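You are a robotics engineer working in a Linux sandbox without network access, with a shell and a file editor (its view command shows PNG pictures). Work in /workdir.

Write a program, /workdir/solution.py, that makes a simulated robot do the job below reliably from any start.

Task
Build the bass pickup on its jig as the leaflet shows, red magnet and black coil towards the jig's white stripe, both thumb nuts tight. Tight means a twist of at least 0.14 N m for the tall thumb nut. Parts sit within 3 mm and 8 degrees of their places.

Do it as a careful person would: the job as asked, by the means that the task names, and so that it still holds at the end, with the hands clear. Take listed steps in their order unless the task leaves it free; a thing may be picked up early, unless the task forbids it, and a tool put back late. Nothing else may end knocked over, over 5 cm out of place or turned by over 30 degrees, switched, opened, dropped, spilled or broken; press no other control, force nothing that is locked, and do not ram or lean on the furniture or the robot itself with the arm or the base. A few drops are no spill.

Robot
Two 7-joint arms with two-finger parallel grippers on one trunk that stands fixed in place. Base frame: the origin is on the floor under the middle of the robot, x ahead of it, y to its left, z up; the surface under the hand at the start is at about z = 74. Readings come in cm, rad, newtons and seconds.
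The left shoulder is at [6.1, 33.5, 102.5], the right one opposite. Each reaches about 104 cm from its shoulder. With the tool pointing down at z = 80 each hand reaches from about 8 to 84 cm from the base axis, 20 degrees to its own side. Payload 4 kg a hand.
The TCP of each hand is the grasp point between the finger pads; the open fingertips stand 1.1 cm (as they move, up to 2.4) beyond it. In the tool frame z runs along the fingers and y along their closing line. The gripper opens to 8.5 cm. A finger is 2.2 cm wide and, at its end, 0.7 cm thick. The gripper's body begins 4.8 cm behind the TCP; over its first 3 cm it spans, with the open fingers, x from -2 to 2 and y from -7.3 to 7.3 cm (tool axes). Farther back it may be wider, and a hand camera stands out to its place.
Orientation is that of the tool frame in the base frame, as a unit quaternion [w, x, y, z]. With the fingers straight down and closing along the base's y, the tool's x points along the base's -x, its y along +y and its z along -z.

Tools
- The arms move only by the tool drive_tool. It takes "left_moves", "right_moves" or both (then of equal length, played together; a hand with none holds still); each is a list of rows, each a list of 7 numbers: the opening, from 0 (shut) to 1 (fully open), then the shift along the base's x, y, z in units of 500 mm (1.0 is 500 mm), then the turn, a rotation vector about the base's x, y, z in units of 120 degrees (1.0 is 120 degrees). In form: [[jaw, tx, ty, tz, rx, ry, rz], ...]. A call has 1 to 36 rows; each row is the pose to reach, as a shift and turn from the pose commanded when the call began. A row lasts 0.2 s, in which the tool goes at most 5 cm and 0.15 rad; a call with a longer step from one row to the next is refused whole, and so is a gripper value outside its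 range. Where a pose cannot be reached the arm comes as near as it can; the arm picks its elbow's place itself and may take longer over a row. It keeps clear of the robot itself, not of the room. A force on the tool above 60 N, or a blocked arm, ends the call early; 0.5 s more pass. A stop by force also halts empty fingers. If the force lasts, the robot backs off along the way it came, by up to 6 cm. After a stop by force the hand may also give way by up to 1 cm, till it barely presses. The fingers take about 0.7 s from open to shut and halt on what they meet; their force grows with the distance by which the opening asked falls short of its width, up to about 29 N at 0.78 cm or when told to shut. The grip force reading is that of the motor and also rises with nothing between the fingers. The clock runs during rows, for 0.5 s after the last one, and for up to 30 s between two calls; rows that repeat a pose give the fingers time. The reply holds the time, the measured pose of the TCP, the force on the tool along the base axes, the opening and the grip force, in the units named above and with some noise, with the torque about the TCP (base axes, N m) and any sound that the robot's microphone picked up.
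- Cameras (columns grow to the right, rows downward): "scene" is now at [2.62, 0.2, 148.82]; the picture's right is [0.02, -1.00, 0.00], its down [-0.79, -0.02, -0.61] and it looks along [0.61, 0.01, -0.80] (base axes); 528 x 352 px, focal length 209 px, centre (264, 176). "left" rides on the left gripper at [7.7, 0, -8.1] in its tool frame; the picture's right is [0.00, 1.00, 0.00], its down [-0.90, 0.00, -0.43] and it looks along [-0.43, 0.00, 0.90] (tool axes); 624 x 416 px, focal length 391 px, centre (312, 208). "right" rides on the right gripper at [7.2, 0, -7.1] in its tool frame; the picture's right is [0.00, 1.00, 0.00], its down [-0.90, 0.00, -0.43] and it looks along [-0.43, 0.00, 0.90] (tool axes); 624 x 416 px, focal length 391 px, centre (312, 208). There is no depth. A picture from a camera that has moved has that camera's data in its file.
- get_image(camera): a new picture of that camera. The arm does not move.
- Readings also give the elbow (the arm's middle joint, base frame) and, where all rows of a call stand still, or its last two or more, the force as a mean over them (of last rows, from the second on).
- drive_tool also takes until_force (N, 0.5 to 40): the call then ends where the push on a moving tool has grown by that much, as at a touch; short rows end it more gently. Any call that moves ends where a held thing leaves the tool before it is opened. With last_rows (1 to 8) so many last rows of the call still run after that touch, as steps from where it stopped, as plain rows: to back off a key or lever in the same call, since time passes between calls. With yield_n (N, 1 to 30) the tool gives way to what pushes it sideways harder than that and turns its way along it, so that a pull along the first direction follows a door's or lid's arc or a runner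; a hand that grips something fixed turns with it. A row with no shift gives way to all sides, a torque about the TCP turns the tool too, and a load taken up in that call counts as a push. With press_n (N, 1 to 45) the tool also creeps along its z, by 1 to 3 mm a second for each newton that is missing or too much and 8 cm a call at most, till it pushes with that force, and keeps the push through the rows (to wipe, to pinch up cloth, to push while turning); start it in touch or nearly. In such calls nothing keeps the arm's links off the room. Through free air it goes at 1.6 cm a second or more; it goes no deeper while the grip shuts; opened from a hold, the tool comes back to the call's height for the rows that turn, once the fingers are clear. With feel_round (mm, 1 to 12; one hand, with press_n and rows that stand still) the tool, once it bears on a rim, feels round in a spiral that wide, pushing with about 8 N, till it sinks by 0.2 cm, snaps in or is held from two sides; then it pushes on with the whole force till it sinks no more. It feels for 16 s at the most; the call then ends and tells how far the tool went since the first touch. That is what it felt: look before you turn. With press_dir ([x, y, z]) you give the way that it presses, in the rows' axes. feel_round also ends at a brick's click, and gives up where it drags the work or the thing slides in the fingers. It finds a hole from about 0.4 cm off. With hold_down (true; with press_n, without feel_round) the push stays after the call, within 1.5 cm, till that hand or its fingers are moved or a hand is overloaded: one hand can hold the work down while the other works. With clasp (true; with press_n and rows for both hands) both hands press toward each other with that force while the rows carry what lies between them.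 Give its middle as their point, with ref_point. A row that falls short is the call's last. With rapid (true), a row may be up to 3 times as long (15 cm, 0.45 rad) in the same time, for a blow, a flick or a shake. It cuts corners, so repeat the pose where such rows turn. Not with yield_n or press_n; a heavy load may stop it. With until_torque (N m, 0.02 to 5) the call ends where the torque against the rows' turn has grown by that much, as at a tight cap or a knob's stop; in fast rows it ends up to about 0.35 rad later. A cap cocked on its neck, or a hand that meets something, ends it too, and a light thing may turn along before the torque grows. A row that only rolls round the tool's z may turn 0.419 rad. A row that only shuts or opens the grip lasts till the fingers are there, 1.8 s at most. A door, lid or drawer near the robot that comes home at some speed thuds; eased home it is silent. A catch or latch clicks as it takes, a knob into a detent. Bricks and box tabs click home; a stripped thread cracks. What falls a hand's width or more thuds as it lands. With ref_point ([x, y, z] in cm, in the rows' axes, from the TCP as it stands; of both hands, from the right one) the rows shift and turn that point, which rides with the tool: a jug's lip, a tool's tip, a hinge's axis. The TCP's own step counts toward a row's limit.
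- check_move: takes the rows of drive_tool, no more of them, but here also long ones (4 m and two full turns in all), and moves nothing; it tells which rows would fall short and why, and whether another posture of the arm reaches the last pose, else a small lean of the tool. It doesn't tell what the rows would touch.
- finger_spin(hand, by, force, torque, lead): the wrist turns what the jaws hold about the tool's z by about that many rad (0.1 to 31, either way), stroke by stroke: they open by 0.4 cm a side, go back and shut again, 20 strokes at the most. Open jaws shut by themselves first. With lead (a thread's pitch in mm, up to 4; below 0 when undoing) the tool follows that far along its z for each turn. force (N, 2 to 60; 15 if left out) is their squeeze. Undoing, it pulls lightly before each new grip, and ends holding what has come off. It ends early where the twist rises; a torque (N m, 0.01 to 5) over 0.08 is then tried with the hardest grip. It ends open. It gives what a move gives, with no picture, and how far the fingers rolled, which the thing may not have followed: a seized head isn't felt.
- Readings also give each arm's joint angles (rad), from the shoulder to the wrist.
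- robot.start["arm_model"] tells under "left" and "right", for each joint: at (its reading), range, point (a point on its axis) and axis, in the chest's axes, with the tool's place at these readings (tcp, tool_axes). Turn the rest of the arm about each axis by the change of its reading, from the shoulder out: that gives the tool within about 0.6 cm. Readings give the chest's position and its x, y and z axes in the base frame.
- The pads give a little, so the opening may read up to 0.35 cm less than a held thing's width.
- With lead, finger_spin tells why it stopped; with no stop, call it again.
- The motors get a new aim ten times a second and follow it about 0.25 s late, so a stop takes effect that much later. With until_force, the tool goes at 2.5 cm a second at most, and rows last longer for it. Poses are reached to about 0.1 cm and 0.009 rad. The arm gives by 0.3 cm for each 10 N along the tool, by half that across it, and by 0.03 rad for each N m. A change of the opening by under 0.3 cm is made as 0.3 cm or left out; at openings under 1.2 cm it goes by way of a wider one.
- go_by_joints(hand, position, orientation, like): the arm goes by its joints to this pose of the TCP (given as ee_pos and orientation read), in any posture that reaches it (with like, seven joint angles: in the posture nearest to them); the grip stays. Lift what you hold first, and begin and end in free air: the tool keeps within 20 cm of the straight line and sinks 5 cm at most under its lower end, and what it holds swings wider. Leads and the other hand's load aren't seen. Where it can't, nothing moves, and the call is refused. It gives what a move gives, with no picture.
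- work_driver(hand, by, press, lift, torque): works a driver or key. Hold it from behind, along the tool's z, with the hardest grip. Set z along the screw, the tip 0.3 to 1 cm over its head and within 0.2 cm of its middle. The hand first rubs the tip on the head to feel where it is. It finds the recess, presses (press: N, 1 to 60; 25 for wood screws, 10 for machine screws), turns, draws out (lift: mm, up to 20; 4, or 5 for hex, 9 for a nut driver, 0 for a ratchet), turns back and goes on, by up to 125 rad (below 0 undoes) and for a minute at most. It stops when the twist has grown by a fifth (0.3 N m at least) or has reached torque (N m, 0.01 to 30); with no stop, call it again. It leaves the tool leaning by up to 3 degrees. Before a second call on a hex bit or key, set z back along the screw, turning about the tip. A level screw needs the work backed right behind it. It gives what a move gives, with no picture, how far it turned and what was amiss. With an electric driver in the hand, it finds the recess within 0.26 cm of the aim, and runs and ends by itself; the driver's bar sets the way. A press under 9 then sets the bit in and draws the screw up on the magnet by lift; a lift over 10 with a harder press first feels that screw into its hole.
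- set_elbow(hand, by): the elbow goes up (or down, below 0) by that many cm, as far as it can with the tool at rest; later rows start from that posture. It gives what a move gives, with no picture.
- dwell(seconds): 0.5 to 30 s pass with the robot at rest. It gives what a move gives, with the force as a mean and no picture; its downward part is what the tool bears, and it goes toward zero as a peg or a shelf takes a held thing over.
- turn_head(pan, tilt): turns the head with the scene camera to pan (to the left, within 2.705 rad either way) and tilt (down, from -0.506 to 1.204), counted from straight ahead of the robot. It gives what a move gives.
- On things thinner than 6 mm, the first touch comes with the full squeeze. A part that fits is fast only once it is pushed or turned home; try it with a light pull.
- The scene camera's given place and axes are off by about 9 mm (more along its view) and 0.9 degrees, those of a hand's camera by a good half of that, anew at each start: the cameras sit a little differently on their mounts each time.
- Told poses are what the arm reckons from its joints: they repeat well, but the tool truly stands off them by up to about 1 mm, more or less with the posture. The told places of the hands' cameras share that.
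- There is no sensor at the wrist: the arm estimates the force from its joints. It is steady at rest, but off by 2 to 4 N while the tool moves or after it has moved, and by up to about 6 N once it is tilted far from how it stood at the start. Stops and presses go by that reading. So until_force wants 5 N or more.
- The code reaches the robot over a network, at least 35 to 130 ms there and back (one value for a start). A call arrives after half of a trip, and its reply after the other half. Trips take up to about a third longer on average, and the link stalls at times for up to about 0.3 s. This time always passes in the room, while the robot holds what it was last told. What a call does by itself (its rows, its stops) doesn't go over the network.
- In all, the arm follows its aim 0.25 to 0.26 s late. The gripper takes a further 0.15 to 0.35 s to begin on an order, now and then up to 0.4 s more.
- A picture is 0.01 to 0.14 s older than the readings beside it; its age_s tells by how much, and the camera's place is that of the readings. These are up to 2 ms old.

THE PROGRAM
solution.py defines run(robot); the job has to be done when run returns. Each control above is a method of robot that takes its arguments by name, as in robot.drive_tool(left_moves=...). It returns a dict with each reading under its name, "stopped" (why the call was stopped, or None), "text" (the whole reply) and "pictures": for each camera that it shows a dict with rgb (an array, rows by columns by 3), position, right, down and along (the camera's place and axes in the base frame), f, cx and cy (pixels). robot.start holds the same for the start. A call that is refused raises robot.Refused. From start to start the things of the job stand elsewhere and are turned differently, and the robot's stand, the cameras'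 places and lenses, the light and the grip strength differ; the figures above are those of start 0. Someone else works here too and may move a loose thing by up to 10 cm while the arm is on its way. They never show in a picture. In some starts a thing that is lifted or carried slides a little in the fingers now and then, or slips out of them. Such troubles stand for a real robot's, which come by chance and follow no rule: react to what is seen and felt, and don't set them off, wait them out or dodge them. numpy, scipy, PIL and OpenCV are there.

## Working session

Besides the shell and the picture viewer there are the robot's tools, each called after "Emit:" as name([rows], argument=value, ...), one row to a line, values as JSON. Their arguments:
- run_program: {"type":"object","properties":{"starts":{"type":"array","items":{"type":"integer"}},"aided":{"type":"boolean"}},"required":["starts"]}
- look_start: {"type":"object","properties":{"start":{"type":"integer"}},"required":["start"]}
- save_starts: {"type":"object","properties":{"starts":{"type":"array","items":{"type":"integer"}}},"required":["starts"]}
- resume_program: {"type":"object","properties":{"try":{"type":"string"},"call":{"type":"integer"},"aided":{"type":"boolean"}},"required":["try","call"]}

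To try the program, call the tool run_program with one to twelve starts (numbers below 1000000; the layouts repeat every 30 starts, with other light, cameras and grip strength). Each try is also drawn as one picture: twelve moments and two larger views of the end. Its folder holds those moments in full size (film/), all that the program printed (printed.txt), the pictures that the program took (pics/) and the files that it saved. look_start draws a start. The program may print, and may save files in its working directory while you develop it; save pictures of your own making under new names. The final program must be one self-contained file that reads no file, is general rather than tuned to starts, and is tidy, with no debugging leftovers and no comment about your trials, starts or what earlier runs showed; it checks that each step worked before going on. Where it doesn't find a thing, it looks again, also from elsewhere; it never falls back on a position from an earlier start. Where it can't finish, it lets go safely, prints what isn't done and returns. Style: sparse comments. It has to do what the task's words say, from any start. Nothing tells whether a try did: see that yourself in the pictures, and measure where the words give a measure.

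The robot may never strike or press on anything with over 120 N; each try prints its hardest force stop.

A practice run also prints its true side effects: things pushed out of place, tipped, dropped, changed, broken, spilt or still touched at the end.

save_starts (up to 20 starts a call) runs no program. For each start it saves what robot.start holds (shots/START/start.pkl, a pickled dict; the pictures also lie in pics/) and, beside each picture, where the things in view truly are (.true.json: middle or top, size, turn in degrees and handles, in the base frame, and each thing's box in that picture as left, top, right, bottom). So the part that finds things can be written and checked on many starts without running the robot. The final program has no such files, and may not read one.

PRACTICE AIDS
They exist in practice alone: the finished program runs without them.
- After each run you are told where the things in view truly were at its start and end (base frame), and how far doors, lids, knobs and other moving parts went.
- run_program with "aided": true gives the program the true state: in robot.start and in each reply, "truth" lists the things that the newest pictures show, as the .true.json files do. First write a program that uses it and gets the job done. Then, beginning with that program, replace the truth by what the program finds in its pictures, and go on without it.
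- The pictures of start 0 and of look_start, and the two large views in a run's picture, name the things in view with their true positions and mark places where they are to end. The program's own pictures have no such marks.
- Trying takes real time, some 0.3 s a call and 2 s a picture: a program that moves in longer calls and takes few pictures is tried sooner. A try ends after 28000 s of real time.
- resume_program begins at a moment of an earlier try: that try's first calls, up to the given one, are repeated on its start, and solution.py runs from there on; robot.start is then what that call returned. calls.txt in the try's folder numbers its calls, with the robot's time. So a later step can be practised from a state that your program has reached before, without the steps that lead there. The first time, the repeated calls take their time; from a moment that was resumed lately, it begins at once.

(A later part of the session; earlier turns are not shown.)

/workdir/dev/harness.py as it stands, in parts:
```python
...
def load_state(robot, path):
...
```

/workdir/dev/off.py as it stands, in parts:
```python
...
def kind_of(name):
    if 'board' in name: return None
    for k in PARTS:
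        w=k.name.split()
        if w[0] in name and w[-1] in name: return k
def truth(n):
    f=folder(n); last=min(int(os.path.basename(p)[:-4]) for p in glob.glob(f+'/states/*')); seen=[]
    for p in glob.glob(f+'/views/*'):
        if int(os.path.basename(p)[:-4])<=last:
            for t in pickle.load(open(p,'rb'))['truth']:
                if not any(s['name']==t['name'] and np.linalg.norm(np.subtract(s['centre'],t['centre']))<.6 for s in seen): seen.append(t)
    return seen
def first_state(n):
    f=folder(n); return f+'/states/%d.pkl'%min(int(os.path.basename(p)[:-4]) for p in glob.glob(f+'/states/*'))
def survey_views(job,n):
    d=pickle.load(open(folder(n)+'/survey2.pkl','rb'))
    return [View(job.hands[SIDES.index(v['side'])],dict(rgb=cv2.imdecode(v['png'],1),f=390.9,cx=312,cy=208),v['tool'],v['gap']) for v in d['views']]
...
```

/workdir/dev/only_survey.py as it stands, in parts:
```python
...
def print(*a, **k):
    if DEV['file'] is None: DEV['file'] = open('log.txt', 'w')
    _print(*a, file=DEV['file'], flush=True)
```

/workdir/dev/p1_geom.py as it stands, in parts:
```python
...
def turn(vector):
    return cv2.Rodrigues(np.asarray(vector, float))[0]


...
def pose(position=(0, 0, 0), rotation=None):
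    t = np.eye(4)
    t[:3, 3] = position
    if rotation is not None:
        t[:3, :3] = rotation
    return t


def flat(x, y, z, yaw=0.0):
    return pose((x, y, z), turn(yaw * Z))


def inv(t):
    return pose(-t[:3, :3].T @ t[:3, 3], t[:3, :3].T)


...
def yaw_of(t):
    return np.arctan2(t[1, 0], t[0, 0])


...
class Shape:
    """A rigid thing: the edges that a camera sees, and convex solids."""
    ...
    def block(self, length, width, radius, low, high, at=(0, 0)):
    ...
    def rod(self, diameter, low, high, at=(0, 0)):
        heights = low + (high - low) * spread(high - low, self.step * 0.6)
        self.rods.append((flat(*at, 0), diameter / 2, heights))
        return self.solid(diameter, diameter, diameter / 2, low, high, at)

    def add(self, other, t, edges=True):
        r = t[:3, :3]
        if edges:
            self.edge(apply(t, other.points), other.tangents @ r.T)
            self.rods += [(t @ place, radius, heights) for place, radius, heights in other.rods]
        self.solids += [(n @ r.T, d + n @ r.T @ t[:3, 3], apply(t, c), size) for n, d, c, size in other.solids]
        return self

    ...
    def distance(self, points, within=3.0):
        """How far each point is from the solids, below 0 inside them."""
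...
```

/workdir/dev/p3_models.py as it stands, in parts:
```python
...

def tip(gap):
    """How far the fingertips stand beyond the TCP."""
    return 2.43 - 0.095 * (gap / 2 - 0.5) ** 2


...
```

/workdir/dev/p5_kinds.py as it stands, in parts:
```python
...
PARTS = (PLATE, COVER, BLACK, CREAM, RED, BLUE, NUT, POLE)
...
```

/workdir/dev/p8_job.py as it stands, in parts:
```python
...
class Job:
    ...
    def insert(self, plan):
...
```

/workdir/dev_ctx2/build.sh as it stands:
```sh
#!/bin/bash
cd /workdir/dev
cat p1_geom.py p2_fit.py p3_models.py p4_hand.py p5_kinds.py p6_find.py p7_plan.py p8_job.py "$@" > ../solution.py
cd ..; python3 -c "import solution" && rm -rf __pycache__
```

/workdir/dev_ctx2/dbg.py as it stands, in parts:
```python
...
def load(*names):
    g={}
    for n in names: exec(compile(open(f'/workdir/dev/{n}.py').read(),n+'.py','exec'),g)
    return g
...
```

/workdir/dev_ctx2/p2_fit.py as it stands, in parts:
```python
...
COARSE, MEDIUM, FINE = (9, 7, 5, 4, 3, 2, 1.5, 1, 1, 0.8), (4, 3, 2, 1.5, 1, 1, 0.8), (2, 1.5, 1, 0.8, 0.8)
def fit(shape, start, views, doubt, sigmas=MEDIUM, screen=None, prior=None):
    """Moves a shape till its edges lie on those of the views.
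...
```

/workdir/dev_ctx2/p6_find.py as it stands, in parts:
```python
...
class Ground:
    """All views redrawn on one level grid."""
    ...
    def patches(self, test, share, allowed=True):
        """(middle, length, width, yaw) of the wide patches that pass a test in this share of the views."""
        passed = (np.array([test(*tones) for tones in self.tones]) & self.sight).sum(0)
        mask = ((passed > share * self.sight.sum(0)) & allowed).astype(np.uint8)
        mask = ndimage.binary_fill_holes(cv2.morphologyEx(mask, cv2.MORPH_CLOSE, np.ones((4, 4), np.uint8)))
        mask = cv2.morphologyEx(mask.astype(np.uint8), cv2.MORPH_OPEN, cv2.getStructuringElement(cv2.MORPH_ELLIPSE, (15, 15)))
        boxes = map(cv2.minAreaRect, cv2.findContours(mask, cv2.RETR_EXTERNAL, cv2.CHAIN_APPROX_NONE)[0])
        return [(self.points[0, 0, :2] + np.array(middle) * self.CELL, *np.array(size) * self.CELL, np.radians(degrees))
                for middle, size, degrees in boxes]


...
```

```bash
cd /workdir; ls; cat /tmp/e.py /tmp/f.py /tmp/p.py /tmp/why.py; mkdir -p dev_ctx3; cp dev/*.py dev/*.sh dev_ctx3/; cp /tmp/e.py /tmp/f.py /tmp/p.py /tmp/why.py dev_ctx3/
```

```text
dev
dev_ctx2
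pics
runs
shots
solution.py
start0
import sys; sys.path.insert(0,'/workdir/dev')
from off import *
for n in range(30):
    job=load_state(None,first_state(n)); j=job.room.jig.position
    fur=[l.split('furniture')[1].strip().replace('  ',' ') for l in open(folder(n)+'/log.txt') if 'furniture' in l]
    fur=[f for f in fur if not (float(f.strip('[ ').split()[0])>j[0]+20 or float(f.strip('[ ').split()[1].strip(']'))>j[1]+36)]
    print(n,'jig',(j-np.round(j-(1.6,-1,0.2),0)-(1.6,-1,.2)).round(2),'; '.join(compare(job,n)),fur or '',[l.strip() for l in open(folder(n)+'/log.txt') if 'board' in l].__len__())
import sys; sys.path.insert(0,'/workdir/dev')
from off import *
ims=[]
for n in (0,3,5,18,20,28):
    job=load_state(None,first_state(n)); views=survey_views(job,n); g=Ground(views,job.room.table)
    share=(np.array([covered(*t) for t in g.tones])&g.sight).sum(0)/np.maximum(g.sight.sum(0),1)
    im=np.dstack([share*255]*3).astype(np.uint8); im[g.sight.sum(0)==0]=(120,0,0)
    im=np.ascontiguousarray(im); j=job.room.jig.position
    c=lambda x,y:(int((x-32)*4),int((y+70)*4))
    cv2.rectangle(im,c(j[0]+3.2-8.75,j[1]+49.5),c(j[0]+3.2+8.75,j[1]+74.5),(0,0,255)); cv2.rectangle(im,c(j[0]-3,j[1]+38.5),c(j[0]+3,j[1]+44.5),(0,255,0))
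    ims.append(im[::-1])
cv2.imwrite('/tmp/m.png',np.hstack(ims))
for n in range(30):
    j=load_state(None,first_state(n)).room.jig.position
    rows=[[float(x) for x in re.findall(r'-?\d+\.?\d*',l.split('furniture')[1])] for l in open(folder(n)+'/log.txt') if 'furniture' in l]
    print(n,[(round(r[0]-j[0],1),round(r[1]-j[1],1),round(r[2]),round(r[3])) for r in rows if r[0]<j[0]+20])
import sys; sys.path.insert(0,'/workdir'); import os; os.chdir('/tmp')
from solution import *
DEV['mute']=True
cal=pickle.load(open('/tmp/cal.pkl','rb'))
class R: pass
def simulate(job,name):
    out=[]; room=job.room
    for seat in job.seats:
        for k in range(6):
            if seat.thing or not room.loose(seat.kind): break
            t0=time.time(); p=job.planner.next_move(seat); dt=time.time()-t0
            if p is None:
                th=room.loose(seat.kind)[0]; out.append('**NONE %s %s t%.0f'%(seat.kind.name,th.position,dt)); seat.fill(th,seat.pose); break
            th=p.thing; what='' if p.seat else 'TURN' if p.lie is not th.lie else 'ASIDE'
            if what or p.cost>1.6 or dt>3: out.append('%s %s %s c%.1f l%.0f d%.1f t%.0f'%(th.kind.name[:4],what,p.hand.side[0],p.cost,np.degrees(p.hold.lean),p.drop,dt))
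            if p.seat: seat.fill(th,p.goal)
            else:
                th.pose=p.goal
                if p.lie is not th.lie: th.pose,th.lie=th.pose@th.lie.rest,p.lie
    print(name,'; '.join(out))
def old(n):
    r=R(); r.start=pickle.load(open(f'/workdir/shots/{n}/start.pkl','rb'))
    job=Job(r); room=job.room; room.jig=Thing(JIG,JIG.upright,cal[n,'jig'])
    seats = {JIG: Seat(JIG, None, room.jig.pose)}; seats[JIG].fill(room.jig, room.jig.pose)
    for kind, base, place in LEAFLET:
        seats[kind] = Seat(kind, seats[base], room.jig.pose @ pose(place)); job.seats.append(seats[kind])
    d=pickle.load(open(f'/tmp/room{n}.pkl','rb')); room.boards.solids=d['boards']; room.furniture.solids=d['furn']
    room.things=[Thing(PARTS[k],PARTS[k].lies[l if k not in (4,5) or (n,k)==(1,4) else 0],p) for k,l,p in d['things']]
    return job
if __name__=='__main__':
  for a in sys.argv[1:]:
    simulate(old(int(a)) if a.isdigit() else load_state(None,a),a)
import sys; sys.path.insert(0,'/tmp')
from p import *
def why(job,th,holds=None):
    room=job.room
    print('==',th.kind.name,th.position,'yaw %.0f tilt %.0f'%(np.degrees(yaw_of(th.pose)),np.degrees(angle_between(th.pose[:3,2],Z))),'lie',th.kind.lies.index(th.lie))
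    rows=[]
    for hand in job.hands:
        for hold in holds or th.lie.holds:
            for tw in th.lie.twins[::max(1,len(th.lie.twins)//6)]:
                tool=th.pose@tw@hold.tool
                if workable(hand,tool) is None: continue
                gaps=(hold.width+.6,hold.width)
                parts={'furn':room.furniture,'jig':Shape().add(room.jig.lie.shape,room.jig.pose,False)}
                parts.update({o.kind.name+str(i):Shape().add(o.lie.shape,o.pose,False) for i,o in enumerate(room.things) if o is not th and np.linalg.norm(o.position-th.position)<25})
                c={k:room.clearance(tool,gaps,s)[0] for k,s in parts.items()}; c['below']=room.clearance(tool,gaps,Shape())[1]+.08
                k=min(c,key=c.get); rows.append((c[k],k,hand.side,round(np.degrees(hold.lean)),hold.tool[:3,3]))
    rows.sort(key=lambda r:-r[0]); print(len(rows),'reachable')
    for r in rows[:3]: print('   %.2f'%r[0],*r[1:])
if __name__=='__main__':
  for n,x,y in [(6,56.35,-29.8),(6,80.9,-31.8),(0,75.3,29.4),(0,72.4,-10.3),(0,87.6,-27.4),(11,83.7,-37.3),(14,77.4,-6.6),(14,74.2,-17.4),(14,80.3,-37.3),(1,38.6,-.2),(1,69.7,3.7)]:
    job=old(n); th=min(job.room.things,key=lambda t:np.linalg.norm(t.position[:2]-(x,y))); print(n,end=' '); why(job,th)
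  for n in (0,1,14):
    print(n,[(c.round(1).tolist(),(d[0]+d[2]).round(1),(d[1]+d[3]).round(1)) for nn,d,c,s in old(n).room.furniture.solids])
```

```bash
cd /workdir; timeout 500 python3 /tmp/f.py; python3 - <<'E'
import sys; sys.path.insert(0,'/workdir/dev')
from off import *
for t in truth(3):
    print({k:v for k,v in t.items() if k!='box'})
E
```

```text
c57 0 [(np.float64(0.1), np.float64(42.2), 8, 8)]
c55 1 [(np.float64(-2.6), np.float64(56.1), 8, 8), (np.float64(0.4), np.float64(42.4), 8, 8)]
c58 2 [(np.float64(0.1), np.float64(42.2), 8, 8)]
c55 3 [(np.float64(-2.3), np.float64(55.9), 8, 9), (np.float64(0.4), np.float64(42.1), 8, 8)]
c54 4 [(np.float64(-0.1), np.float64(42.2), 8, 8)]
c54 5 [(np.float64(0.3), np.float64(42.4), 8, 8)]
c59 6 [(np.float64(0.2), np.float64(42.2), 8, 8)]
c54 7 [(np.float64(-0.1), np.float64(42.3), 8, 8)]
c56 8 [(np.float64(-2.3), np.float64(55.7), 8, 9), (np.float64(0.3), np.float64(42.0), 8, 7)]
c55 9 [(np.float64(-0.0), np.float64(42.2), 8, 8)]
c58 10 [(np.float64(-2.9), np.float64(56.1), 8, 8), (np.float64(0.5), np.float64(42.2), 8, 8)]
c57 11 [(np.float64(-3.0), np.float64(56.2), 8, 8), (np.float64(0.2), np.float64(42.1), 8, 8)]
c56 12 [(np.float64(-2.3), np.float64(55.9), 7, 9), (np.float64(0.2), np.float64(42.2), 8, 8)]
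c59 13 [(np.float64(0.1), np.float64(42.2), 8, 8)]
c54 14 [(np.float64(-2.3), np.float64(56.2), 8, 9), (np.float64(0.2), np.float64(42.3), 8, 7)]
c55 15 [(np.float64(-2.4), np.float64(56.0), 8, 9), (np.float64(0.1), np.float64(42.1), 8, 7)]
c55 16 [(np.float64(0.2), np.float64(42.3), 8, 8)]
c54 17 [(np.float64(-2.8), np.float64(54.7), 4, 8), (np.float64(0.1), np.float64(42.5), 8, 7)]
c58 18 [(np.float64(10.2), np.float64(58.5), 4, 6), (np.float64(-1.7), np.float64(57.2), 10, 13), (np.float64(0.6), np.float64(41.8), 7, 8)]
c56 19 [(np.float64(0.3), np.float64(42.3), 8, 8)]
c56 20 [(np.float64(0.2), np.float64(42.4), 8, 8)]
c55 21 [(np.float64(-2.8), np.float64(56.1), 8, 8), (np.float64(0.3), np.float64(42.3), 8, 8)]
c56 22 [(np.float64(-0.1), np.float64(42.3), 8, 8)]
c54 23 [(np.float64(-2.5), np.float64(56.2), 9, 8), (np.float64(0.1), np.float64(42.2), 7, 8)]
c54 24 [(np.float64(0.2), np.float64(42.4), 8, 8)]
c57 25 [(np.float64(9.6), np.float64(58.5), 4, 6), (np.float64(-2.2), np.float64(56.4), 9, 14), (np.float64(0.3), np.float64(41.9), 7, 8)]
c57 26 [(np.float64(0.2), np.float64(42.2), 8, 8)]
c55 27 [(np.float64(-3.1), np.float64(56.9), 12, 8), (np.float64(0.1), np.float64(42.0), 7, 8)]
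c56 28 [(np.float64(-2.3), np.float64(56.5), 10, 13), (np.float64(0.3), np.float64(42.0), 7, 8)]
c56 29 [(np.float64(-0.1), np.float64(42.3), 8, 8)]
c0 {'name': 'red bar magnet', 'centre': [47.0, 3.3, 74.5], 'size': [7.4, 1.1, 1.0], 'yaw': -112.0, 'tilt': 0, 'foot_top_z': [74.0, 75.0]}
c0 {'name': 'black coil', 'centre': [70.2, -21.9, 75.1], 'size': [9.8, 2.1, 1.4], 'yaw': -19.0, 'tilt': 11, 'foot_top_z': [74.0, 76.3]}
c0 {'name': 'pole piece', 'centre': [78.0, -10.9, 75.2], 'size': [1.0, 1.0, 2.4], 'yaw': 36.0, 'tilt': 0, 'foot_top_z': [74.0, 76.4]}
c0 {'name': 'blue bar magnet', 'centre': [66.6, 19.4, 75.3], 'size': [7.4, 1.1, 1.0], 'yaw': -44.0, 'tilt': 0, 'foot_top_z': [74.8, 75.8]}
c0 {'name': 'cream coil', 'centre': [74.2, -33.5, 75.5], 'size': [9.8, 2.1, 1.4], 'yaw': -54.0, 'tilt': 0, 'foot_top_z': [74.8, 76.2]}
c0 {'name': 'pole piece', 'centre': [53.1, -7.1, 75.2], 'size': [1.0, 1.0, 2.4], 'yaw': -165.0, 'tilt': 0, 'foot_top_z': [74.0, 76.4]}
c0 {'name': 'pole piece', 'centre': [69.4, -4.1, 75.2], 'size': [1.0, 1.0, 2.4], 'yaw': -162.0, 'tilt': 0, 'foot_top_z': [74.0, 76.4]}
c0 {'name': 'pole piece', 'centre': [52.2, -1.6, 75.2], 'size': [1.0, 1.0, 2.4], 'yaw': -71.0, 'tilt': 0, 'foot_top_z': [74.0, 76.4]}
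c0 {'name': 'pickup cover', 'centre': [51.6, 20.0, 76.2], 'size': [14.3, 5.0, 3.3], 'yaw': 112.0, 'tilt': 7, 'foot_top_z': [73.9, 78.6]}
c0 {'name': 'tall thumb nut', 'centre': [70.9, -14.0, 74.8], 'size': [2.0, 2.0, 4.6], 'yaw': 59.0, 'tilt': 82, 'foot_top_z': [73.5, 76.1]}
c0 {'name': 'tall thumb nut', 'centre': [55.6, -21.0, 74.8], 'size': [2.0, 2.0, 4.6], 'yaw': 124.0, 'tilt': 82, 'foot_top_z': [73.3, 76.3]}
c0 {'name': 'pole piece board', 'centre': [63.6, -32.5, 74.8], 'size': [17.0, 23.0, 1.7], 'yaw': -90.0, 'tilt': 0, 'foot_top_z': [74.0, 75.7]}
c0 {'name': 'leaflet', 'centre': [91.0, -11.8, 87.3], 'size': [42.0, 19.3, 26.5], 'yaw': -88.0, 'tilt': 0, 'foot_top_z': [74.0, 100.5]}
c0 {'name': 'cover board', 'centre': [64.9, 11.9, 74.7], 'size': [19.0, 24.0, 1.5], 'yaw': -88.0, 'tilt': 0, 'foot_top_z': [74.0, 75.5]}
c0 {'name': 'red cage nut', 'centre': [60.4, 51.2, 91.0], 'size': [2.8, 2.8, 1.7], 'yaw': -90.0, 'tilt': 0, 'foot_top_z': [90.1, 91.8]}
c0 {'name': 'new valve', 'centre': [60.4, 44.7, 83.6], 'size': [3.2, 3.2, 8.5], 'yaw': -90.0, 'tilt': 0, 'foot_top_z': [79.3, 87.9]}
c0 {'name': 'pole piece', 'centre': [68.3, -40.6, 76.0], 'size': [1.0, 1.0, 2.4], 'yaw': -58.0, 'tilt': 0, 'foot_top_z': [74.8, 77.2]}
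c0 {'name': 'pole piece', 'centre': [78.7, -43.2, 75.2], 'size': [1.0, 1.0, 2.4], 'yaw': -69.0, 'tilt': 0, 'foot_top_z': [74.0, 76.4]}
c0 {'name': 'pole piece', 'centre': [41.2, -35.0, 75.2], 'size': [1.0, 1.0, 2.4], 'yaw': 117.0, 'tilt': 0, 'foot_top_z': [74.0, 76.4]}
c0 {'name': 'pole piece', 'centre': [45.5, -29.0, 75.2], 'size': [1.0, 1.0, 2.4], 'yaw': -82.0, 'tilt': 0, 'foot_top_z': [74.0, 76.4]}
c0 {'name': 'burnt valve', 'centre': [61.6, 30.5, 79.1], 'size': [3.2, 3.2, 8.5], 'yaw': -90.0, 'tilt': 0, 'foot_top_z': [74.8, 83.3]}
c0 {'name': 'valve cage', 'centre': [60.4, 51.2, 84.7], 'size': [22.4, 5.4, 10.9], 'yaw': -90.0, 'tilt': 0, 'foot_top_z': [79.2, 90.1]}
c0 {'name': 'valve amplifier tone knob', 'centre': [55.3, 51.5, 77.2], 'handles': [[55.1, 51.5, 77.2]], 'moves': 'turns', 'axis': [1.0, 0.0, 0.0], 'pivot': [56.0, 51.5, 77.2], 'now': 0.0, 'shut_open': [0.0, 300.0]}
c0 {'name': 'brass base plate', 'centre': [82.9, 21.3, 76.0], 'size': [14.4, 5.0, 3.2], 'yaw': 42.0, 'tilt': 3, 'foot_top_z': [74.0, 78.0]}
c0 {'name': 'valve holding block', 'centre': [61.6, 30.5, 75.0], 'size': [6.0, 6.0, 2.1], 'yaw': -90.0, 'tilt': 0, 'foot_top_z': [74.0, 76.1]}
```

View /tmp/m.png

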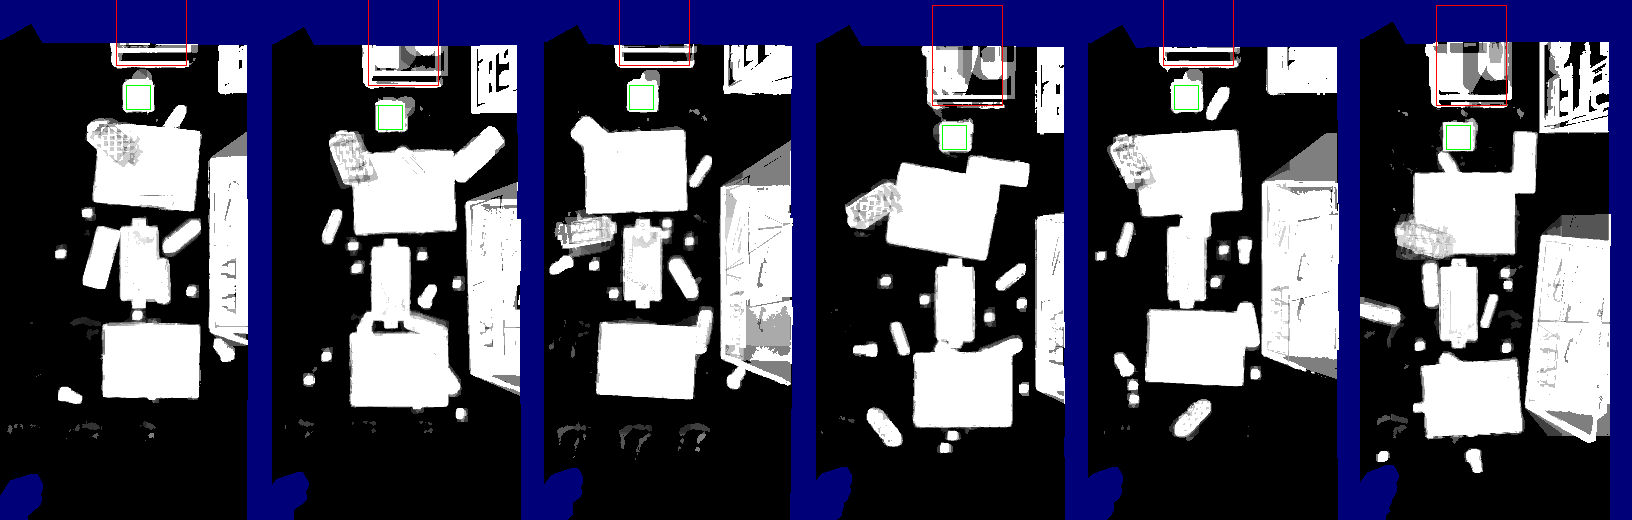

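View /workdir/start0/pics/000_scene.png

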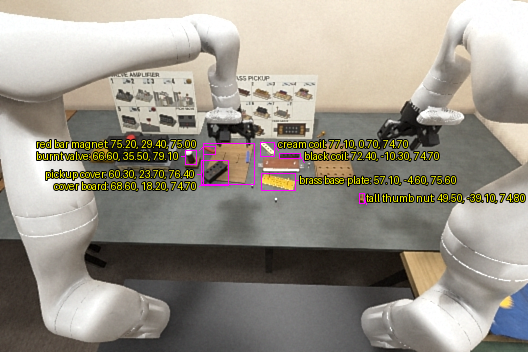

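```bash
cd /workdir; ls runs/021_start5 | head -20; timeout 500 python3 - <<'E'
import sys; sys.path.insert(0,'/workdir/dev')
from off import *
for n in range(30):
    T=truth(n)
    print(n,[(t['name'][:9],t['centre'],t['tilt']) for t in T if kind_of(t['name']) and (t['tilt']>14 and 'nut' not in t['name'] or 'nut' in t['name'] and abs(t['tilt']-82)>3)], [(t['name'],t['size']) for t in T if 'leaflet' in t['name'] and t['size']!=[42.0, 19.3, 26.5]])
for s in (2,3,5,7):
    last={}
    for p in sorted(glob.glob('/workdir/runs/021_start%d/views/*'%s),key=lambda p:int(os.path.basename(p)[:-4])):
        for t in pickle.load(open(p,'rb'))['truth']:
            if 'board' in t['name']:
                v=(t['centre'],t['yaw'])
                if last.get(t['name'])!=v: print(s,os.path.basename(p),t['name'],v); last[t['name']]=v
E
```

```text
calls.txt
film
film.png
log.txt
o001.jpg
o002.jpg
o003.jpg
o004.jpg
o005.jpg
o006.jpg
o007.jpg
o008.jpg
o009.jpg
o010.jpg
o011.jpg
o012.jpg
o013.jpg
o014.jpg
o015.jpg
o016.jpg
c0 0 [] []
c0 1 [('red bar m', [63.6, 22.2, 74.5], 90)] []
c0 2 [('tall thum', [78.3, -37.0, 75.3], 69)] []
c0 3 [] []
c0 4 [('tall thum', [56.2, -17.8, 75.4], 74)] []
c0 5 [] []
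c0 6 [('pole piec', [56.4, -29.7, 74.5], 90), ('tall thum', [81.1, -31.7, 75.3], 97)] []
c0 7 [('tall thum', [72.9, -36.0, 75.3], 98)] []
c0 8 [('pole piec', [73.0, -22.6, 74.5], 90)] []
c0 9 [('pole piec', [62.2, -17.8, 74.8], 69)] []
c0 10 [('tall thum', [76.0, -22.3, 75.2], 71)] []
c0 11 [] []
c0 12 [] []
c0 13 [('tall thum', [67.2, -37.9, 75.2], 95)] []
c0 14 [] []
c0 15 [('tall thum', [60.5, -20.1, 75.6], 98)] []
c0 16 [('red bar m', [58.1, 29.6, 74.5], 90), ('pole piec', [54.7, -17.7, 74.5], 90)] []
c0 17 [] []
c0 18 [('tall thum', [64.6, -28.0, 75.2], 94)] []
c0 19 [('black coi', [47.2, -16.2, 75.1], 30)] []
c0 20 [('cream coi', [71.9, -21.2, 75.1], 30)] []
c0 21 [('pole piec', [61.4, -42.2, 74.5], 90)] []
c0 22 [] []
c0 23 [('pole piec', [65.5, 0.3, 74.5], 90)] []
c0 24 [('black coi', [83.0, -28.4, 75.2], 15), ('pole piec', [69.6, -36.0, 74.5], 90)] []
c0 25 [] []
c0 26 [('black coi', [63.8, -16.6, 75.1], 21), ('tall thum', [78.8, -17.2, 75.2], 71)] []
c0 27 [] []
c0 28 [('pole piec', [47.0, -42.0, 74.5], 90), ('tall thum', [54.8, -30.8, 75.2], 95)] []
c0 29 [('tall thum', [51.0, -26.5, 75.2], 94)] []
c0 2 17.pkl cover board ([69.8, 17.0, 74.7], -92.0)
c0 2 17.pkl pole piece board ([68.6, -27.5, 74.8], -90.0)
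c0 3 6.pkl cover board ([64.9, 11.9, 74.7], -88.0)
c0 3 20.pkl pole piece board ([63.6, -32.5, 74.8], -90.0)
c0 5 5.pkl cover board ([54.7, 17.0, 74.7], -88.0)
c0 5 22.pkl pole piece board ([57.6, -30.2, 74.8], -93.0)
c0 5 65.pkl cover board ([60.5, 14.3, 74.7], -90.0)
c0 5 151.pkl cover board ([60.4, 14.2, 74.7], -90.0)
c0 5 230.pkl cover board ([60.4, 14.3, 74.7], -90.0)
c0 7 11.pkl cover board ([64.3, 19.8, 74.7], -85.0)
c0 7 24.pkl pole piece board ([63.6, -27.5, 74.8], -90.0)
```

```bash
cd /workdir/dev; tail -qn1 ../runs/021_start*/printed.txt; python3 - <<'E'
import re
def sub(path, old, new, count=1):
    s=open(path).read()
    assert old in s, (path, old)
    open(path,'w').write(s.replace(old,new,count))

sub('p3_models.py','''def tip(gap):''','''def make_valve():
    return Shape(0.5).block(6, 6, 0, 0, 2.1).rod(3.2, 2.1, 9.3)


def tip(gap):''')

sub('p6_find.py','''        """(middle, length, width, yaw) of the wide patches that pass a test in this share of the views."""''',
'''        """The outlines of the wide patches that pass a test in this share of the views."""''')
sub('p6_find.py','''        boxes = map(cv2.minAreaRect, cv2.findContours(mask, cv2.RETR_EXTERNAL, cv2.CHAIN_APPROX_NONE)[0])
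        return [(self.points[0, 0, :2] + np.array(middle) * self.CELL, *np.array(size) * self.CELL, np.radians(degrees))
                for middle, size, degrees in boxes]
''','''        contours = cv2.findContours(mask, cv2.RETR_EXTERNAL, cv2.CHAIN_APPROX_NONE)[0]
        return [(self.points[0, 0, :2] + contour[:, 0] * self.CELL).astype(np.float32) for contour in contours]


def front_edge(rim):
    """The pose of the middle of a patch's straight edge that faces the robot, and that edge's length."""
    rim = rim[np.argsort(rim[:, 0])]
    front = rim[np.unique(rim[:, 1], return_index=True)[1]]
    best = None
    for yaw in np.radians(np.arange(-15, 15.1, 0.5)):
        x, y = (front @ turn(yaw * Z)[:2, :2]).T
        closeness = np.exp(-((x[:, None] - x) / 0.3) ** 2).sum(1)
        if best is None or closeness.max() > best[0]:
            near = y[x < x[closeness.argmax()] + 0.5]
            best = closeness.max(), flat(0, 0, 0, yaw) @ flat(x[closeness.argmax()], (near.min() + near.max()) / 2, 0), np.ptp(near)
    return best[1:]
''')
E
cat > /tmp/g.py <<'E'
import sys; sys.path.insert(0,'/workdir/dev')
from off import *
for n in range(30):
    job=load_state(None,first_state(n)); room=job.room; views=survey_views(job,n); ground=Ground(views,room.table)
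    things=[t for t in room.things if t.kind in PARTS[:4]]
    s=Shape().add(room.boards,np.eye(4),False).add(room.jig.lie.shape,room.jig.pose,False)
    for t in things: s.add(t.lie.shape,t.pose,False)
    known=s.distance(ground.points.reshape(-1,3)+.4*Z).reshape(ground.points.shape[:2])
    j=room.jig.position; out=[]
    L=[t for t in truth(n) if 'leaflet' in t['name']]
    for rim in ground.patches(covered,.7,known>1.6):
        mid,size,deg=cv2.minAreaRect(rim)
        if mid[0]>j[0]+15:
            t,l=front_edge(rim); e=''
            for T in L:
                if abs(T['centre'][1]-t[1,3])<15:
                    tt=flat(*T['centre'][:2],0,np.radians(T['yaw']+90))@flat(-9.65,0,0); d=inv(tt)@t
                    e='ERR x%.1f y%.1f yaw%.1f'%(d[0,3],d[1,3],np.degrees(yaw_of(d)))
            out.append('L%s %.0f len%.1f %s'%((t[:2,3]-j[:2]).round(1),np.degrees(yaw_of(t)),l,e))
        else:
            f=fit(make_valve(),flat(*mid,room.table),views,(.5,.5,.005,.0005,.0005,.05),COARSE)
            out.append('V%s s%.2f'%((f.pose[:2,3]-j[:2]).round(1),f.score))
    print(n,'; '.join(out))
E
bash build.sh harness.py; timeout 550 python3 /tmp/g.py
```

```text
c613 real time 1348 s, cpu 174 s
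c470 real time 1636 s, cpu 133 s
c437 real time 1237 s, cpu 334 s
c280 real time 698 s, cpu 114 s
c57 0 L[20.2 48.8] -2 len11.0 ; V[ 0.  41.6] s0.70; L[18.1  5. ] -0 len42.5 ERR x0.0 y0.5 yaw-0.5
c55 1 V[-2.5 56. ] s0.39; L[20.7 51.1] -0 len16.3 ; V[ 0.  41.6] s0.54; L[20.7  0.1] 0 len42.8 ERR x-0.1 y0.1 yaw0.0
c58 2 L[20.4 49. ] 0 len10.5 ; V[ 0.  41.5] s0.66; L[19.4  2.1] 0 len42.2 ERR x-0.2 y0.0 yaw0.0
c55 3 V[-1.8 56. ] s0.26; L[20.4 51.1] 0 len15.2 ; V[ 0.1 41.5] s0.63; L[19.7 -1.3] 2 len42.5 ERR x-0.1 y-0.1 yaw-0.5
c54 4 L[20.6 48.6] -1 len10.8 ; V[-0.  41.5] s0.59; L[20.7  0.1] 0 len42.8 ERR x-0.1 y0.1 yaw0.5
c54 5 L[20.8 48.8] 0 len10.2 ; V[ 0.2 41.4] s0.65; L[ 28.7 -22.6] 15 len2.5 ; L[20.  -2.3] 0 len42.0 ERR x-0.0 y-0.1 yaw0.0
c59 6 L[20.3 49.4] -1 len12.3 ; V[-0.  41.5] s0.61; L[18.7 -2.5] 0 len42.5 ERR x0.0 y-0.1 yaw0.0
c54 7 L[20.6 48.7] 0 len11.0 ; V[ 0.  41.5] s0.63; L[20.7 -2.2] 1 len37.8 ERR x-0.1 y-2.3 yaw0.0
c56 8 V[-1.9 55.8] s0.25; L[23.1 49.9] 1 len13.0 ; V[-0.  41.5] s0.57; L[20.7 -3.9] 0 len34.2 ERR x-0.1 y-3.9 yaw0.0
c55 9 L[20.7 48.7] -1 len11.5 ; V[ 0.1 41.5] s0.55; L[20.9 -0.5] 0 len43.0 ERR x0.1 y-0.1 yaw0.5
c58 10 V[-2.8 56. ] s0.29; L[20.5 50.1] -0 len13.3 ; V[ 0.  41.6] s0.68; L[20.7 -0.2] 1 len42.8 ERR x-0.1 y-0.1 yaw1.0
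c57 11 V[-3.  55.7] s0.27; L[20.3 51.6] -2 len15.8 ; V[-0.1 41.5] s0.78; L[19.2  5. ] -4 len42.6 ERR x-0.3 y0.2 yaw-0.0
c56 12 V[-1.9 56. ] s0.26; L[20.5 49.3] -0 len11.3 ; V[ 0.1 41.5] s0.68; L[20.7 -0.2] 1 len42.8 ERR x-0.1 y-0.1 yaw1.0; V[ 10.4 -36. ] s0.01
c59 13 L[20.4 48.2] 0 len10.0 ; V[ 0.  41.5] s0.68; L[19.3 -1.9] -3 len42.3 ERR x-0.2 y-0.2 yaw1.0
c54 14 V[-3.4 56. ] s0.13; L[20.5 51.3] -1 len15.5 ; V[ 0.1 41.7] s0.61; L[20.3  1.4] 0 len42.8 ERR x-0.0 y0.2 yaw-0.5
c55 15 V[-1.9 55.9] s0.29; L[20.5 51.4] -0 len15.5 ; V[ 0.1 41.4] s0.67; L[20.  -3.2] 2 len34.5 ERR x-0.1 y-4.1 yaw0.5
c55 16 L[20.4 49.3] 0 len10.5 ; V[-0.  41.6] s0.62; L[20.7  0.2] 0 len42.8 ERR x-0.1 y0.1 yaw0.0
c54 17 V[-2.4 54.7] s0.29; L[20.6 49.9] -0 len12.3 ; V[-0.  41.6] s0.65; L[19.4 -0.9] 0 len42.8 ERR x-0.1 y0.1 yaw-0.5
c58 18 V[ 9.9 58.5] s0.13; V[-2.2 56.4] s0.21; L[20.7 55.8] -3 len15.8 ; V[ 0.1 41.5] s0.71; L[20.9  0.2] -0 len43.0 ERR x0.1 y0.3 yaw-0.5
c56 19 L[20.7 48.9] 0 len11.0 ; V[ 0.1 41.5] s0.62; L[20.7 -0.1] 0 len42.5 ERR x-0.1 y0.0 yaw0.0
c56 20 L[20.7 48.5] 0 len10.0 ; V[ 0.1 41.5] s0.64; L[19.2 -1.3] 0 len42.5 ERR x-0.2 y-0.0 yaw0.0
c55 21 V[-2.5 55.8] s0.40; L[20.7 51.6] 0 len15.8 ; V[ 0.  41.5] s0.63; L[20.7 -0.1] 0 len42.5 ERR x-0.1 y0.0 yaw0.0
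c56 22 L[20.4 49. ] 0 len11.0 ; V[ 0.1 41.4] s0.66; L[20.6 -0.2] 0 len42.5 ERR x-0.2 y-0.3 yaw0.5
c54 23 V[-2.1 56. ] s0.26; L[22.9 49.7] -3 len14.6 ; V[-0.  41.5] s0.63; L[20.3  1.5] -1 len43.0 ERR x-0.1 y0.2 yaw-0.0
c54 24 L[20.2 49.3] -1 len11.3 ; V[ 0.  41.6] s0.60; L[20.6  0.7] -0 len42.5 ERR x-0.0 y0.1 yaw0.5
c57 25 V[ 9.7 58.5] s0.18; V[-1.7 55.9] s0.19; L[20.7 53.9] 0 len20.5 ; V[ 0.1 41.5] s0.66; L[20.7  3.8] -0 len42.3 ERR x-0.0 y-0.1 yaw0.5
c57 26 L[20.4 48.6] -1 len10.8 ; V[-0.  41.6] s0.71; L[17.5  2.8] -0 len42.8 ERR x0.0 y0.1 yaw-0.5
c55 27 V[10.5 59.5] s0.14; V[-3.  56.4] s0.14; L[20.3 49.1] 0 len10.8 ; V[-0.  41.5] s0.71; L[20.8 -0.1] 0 len42.8 ERR x0.2 y-0.1 yaw0.0
c56 28 V[ 9.2 59. ] s0.16; V[-2.3 55.5] s0.32; L[20.7 54.2] 0 len21.0 ; V[ 0.  41.5] s0.69; L[18.9 -4.6] -6 len42.4 ERR x-0.1 y-0.3 yaw0.5
c56 29 L[23.1 48.6] 2 len11.3 ; V[-0.  41.5] s0.60; L[20.6 -0.2] 0 len42.8 ERR x-0.2 y-0.1 yaw0.5
```

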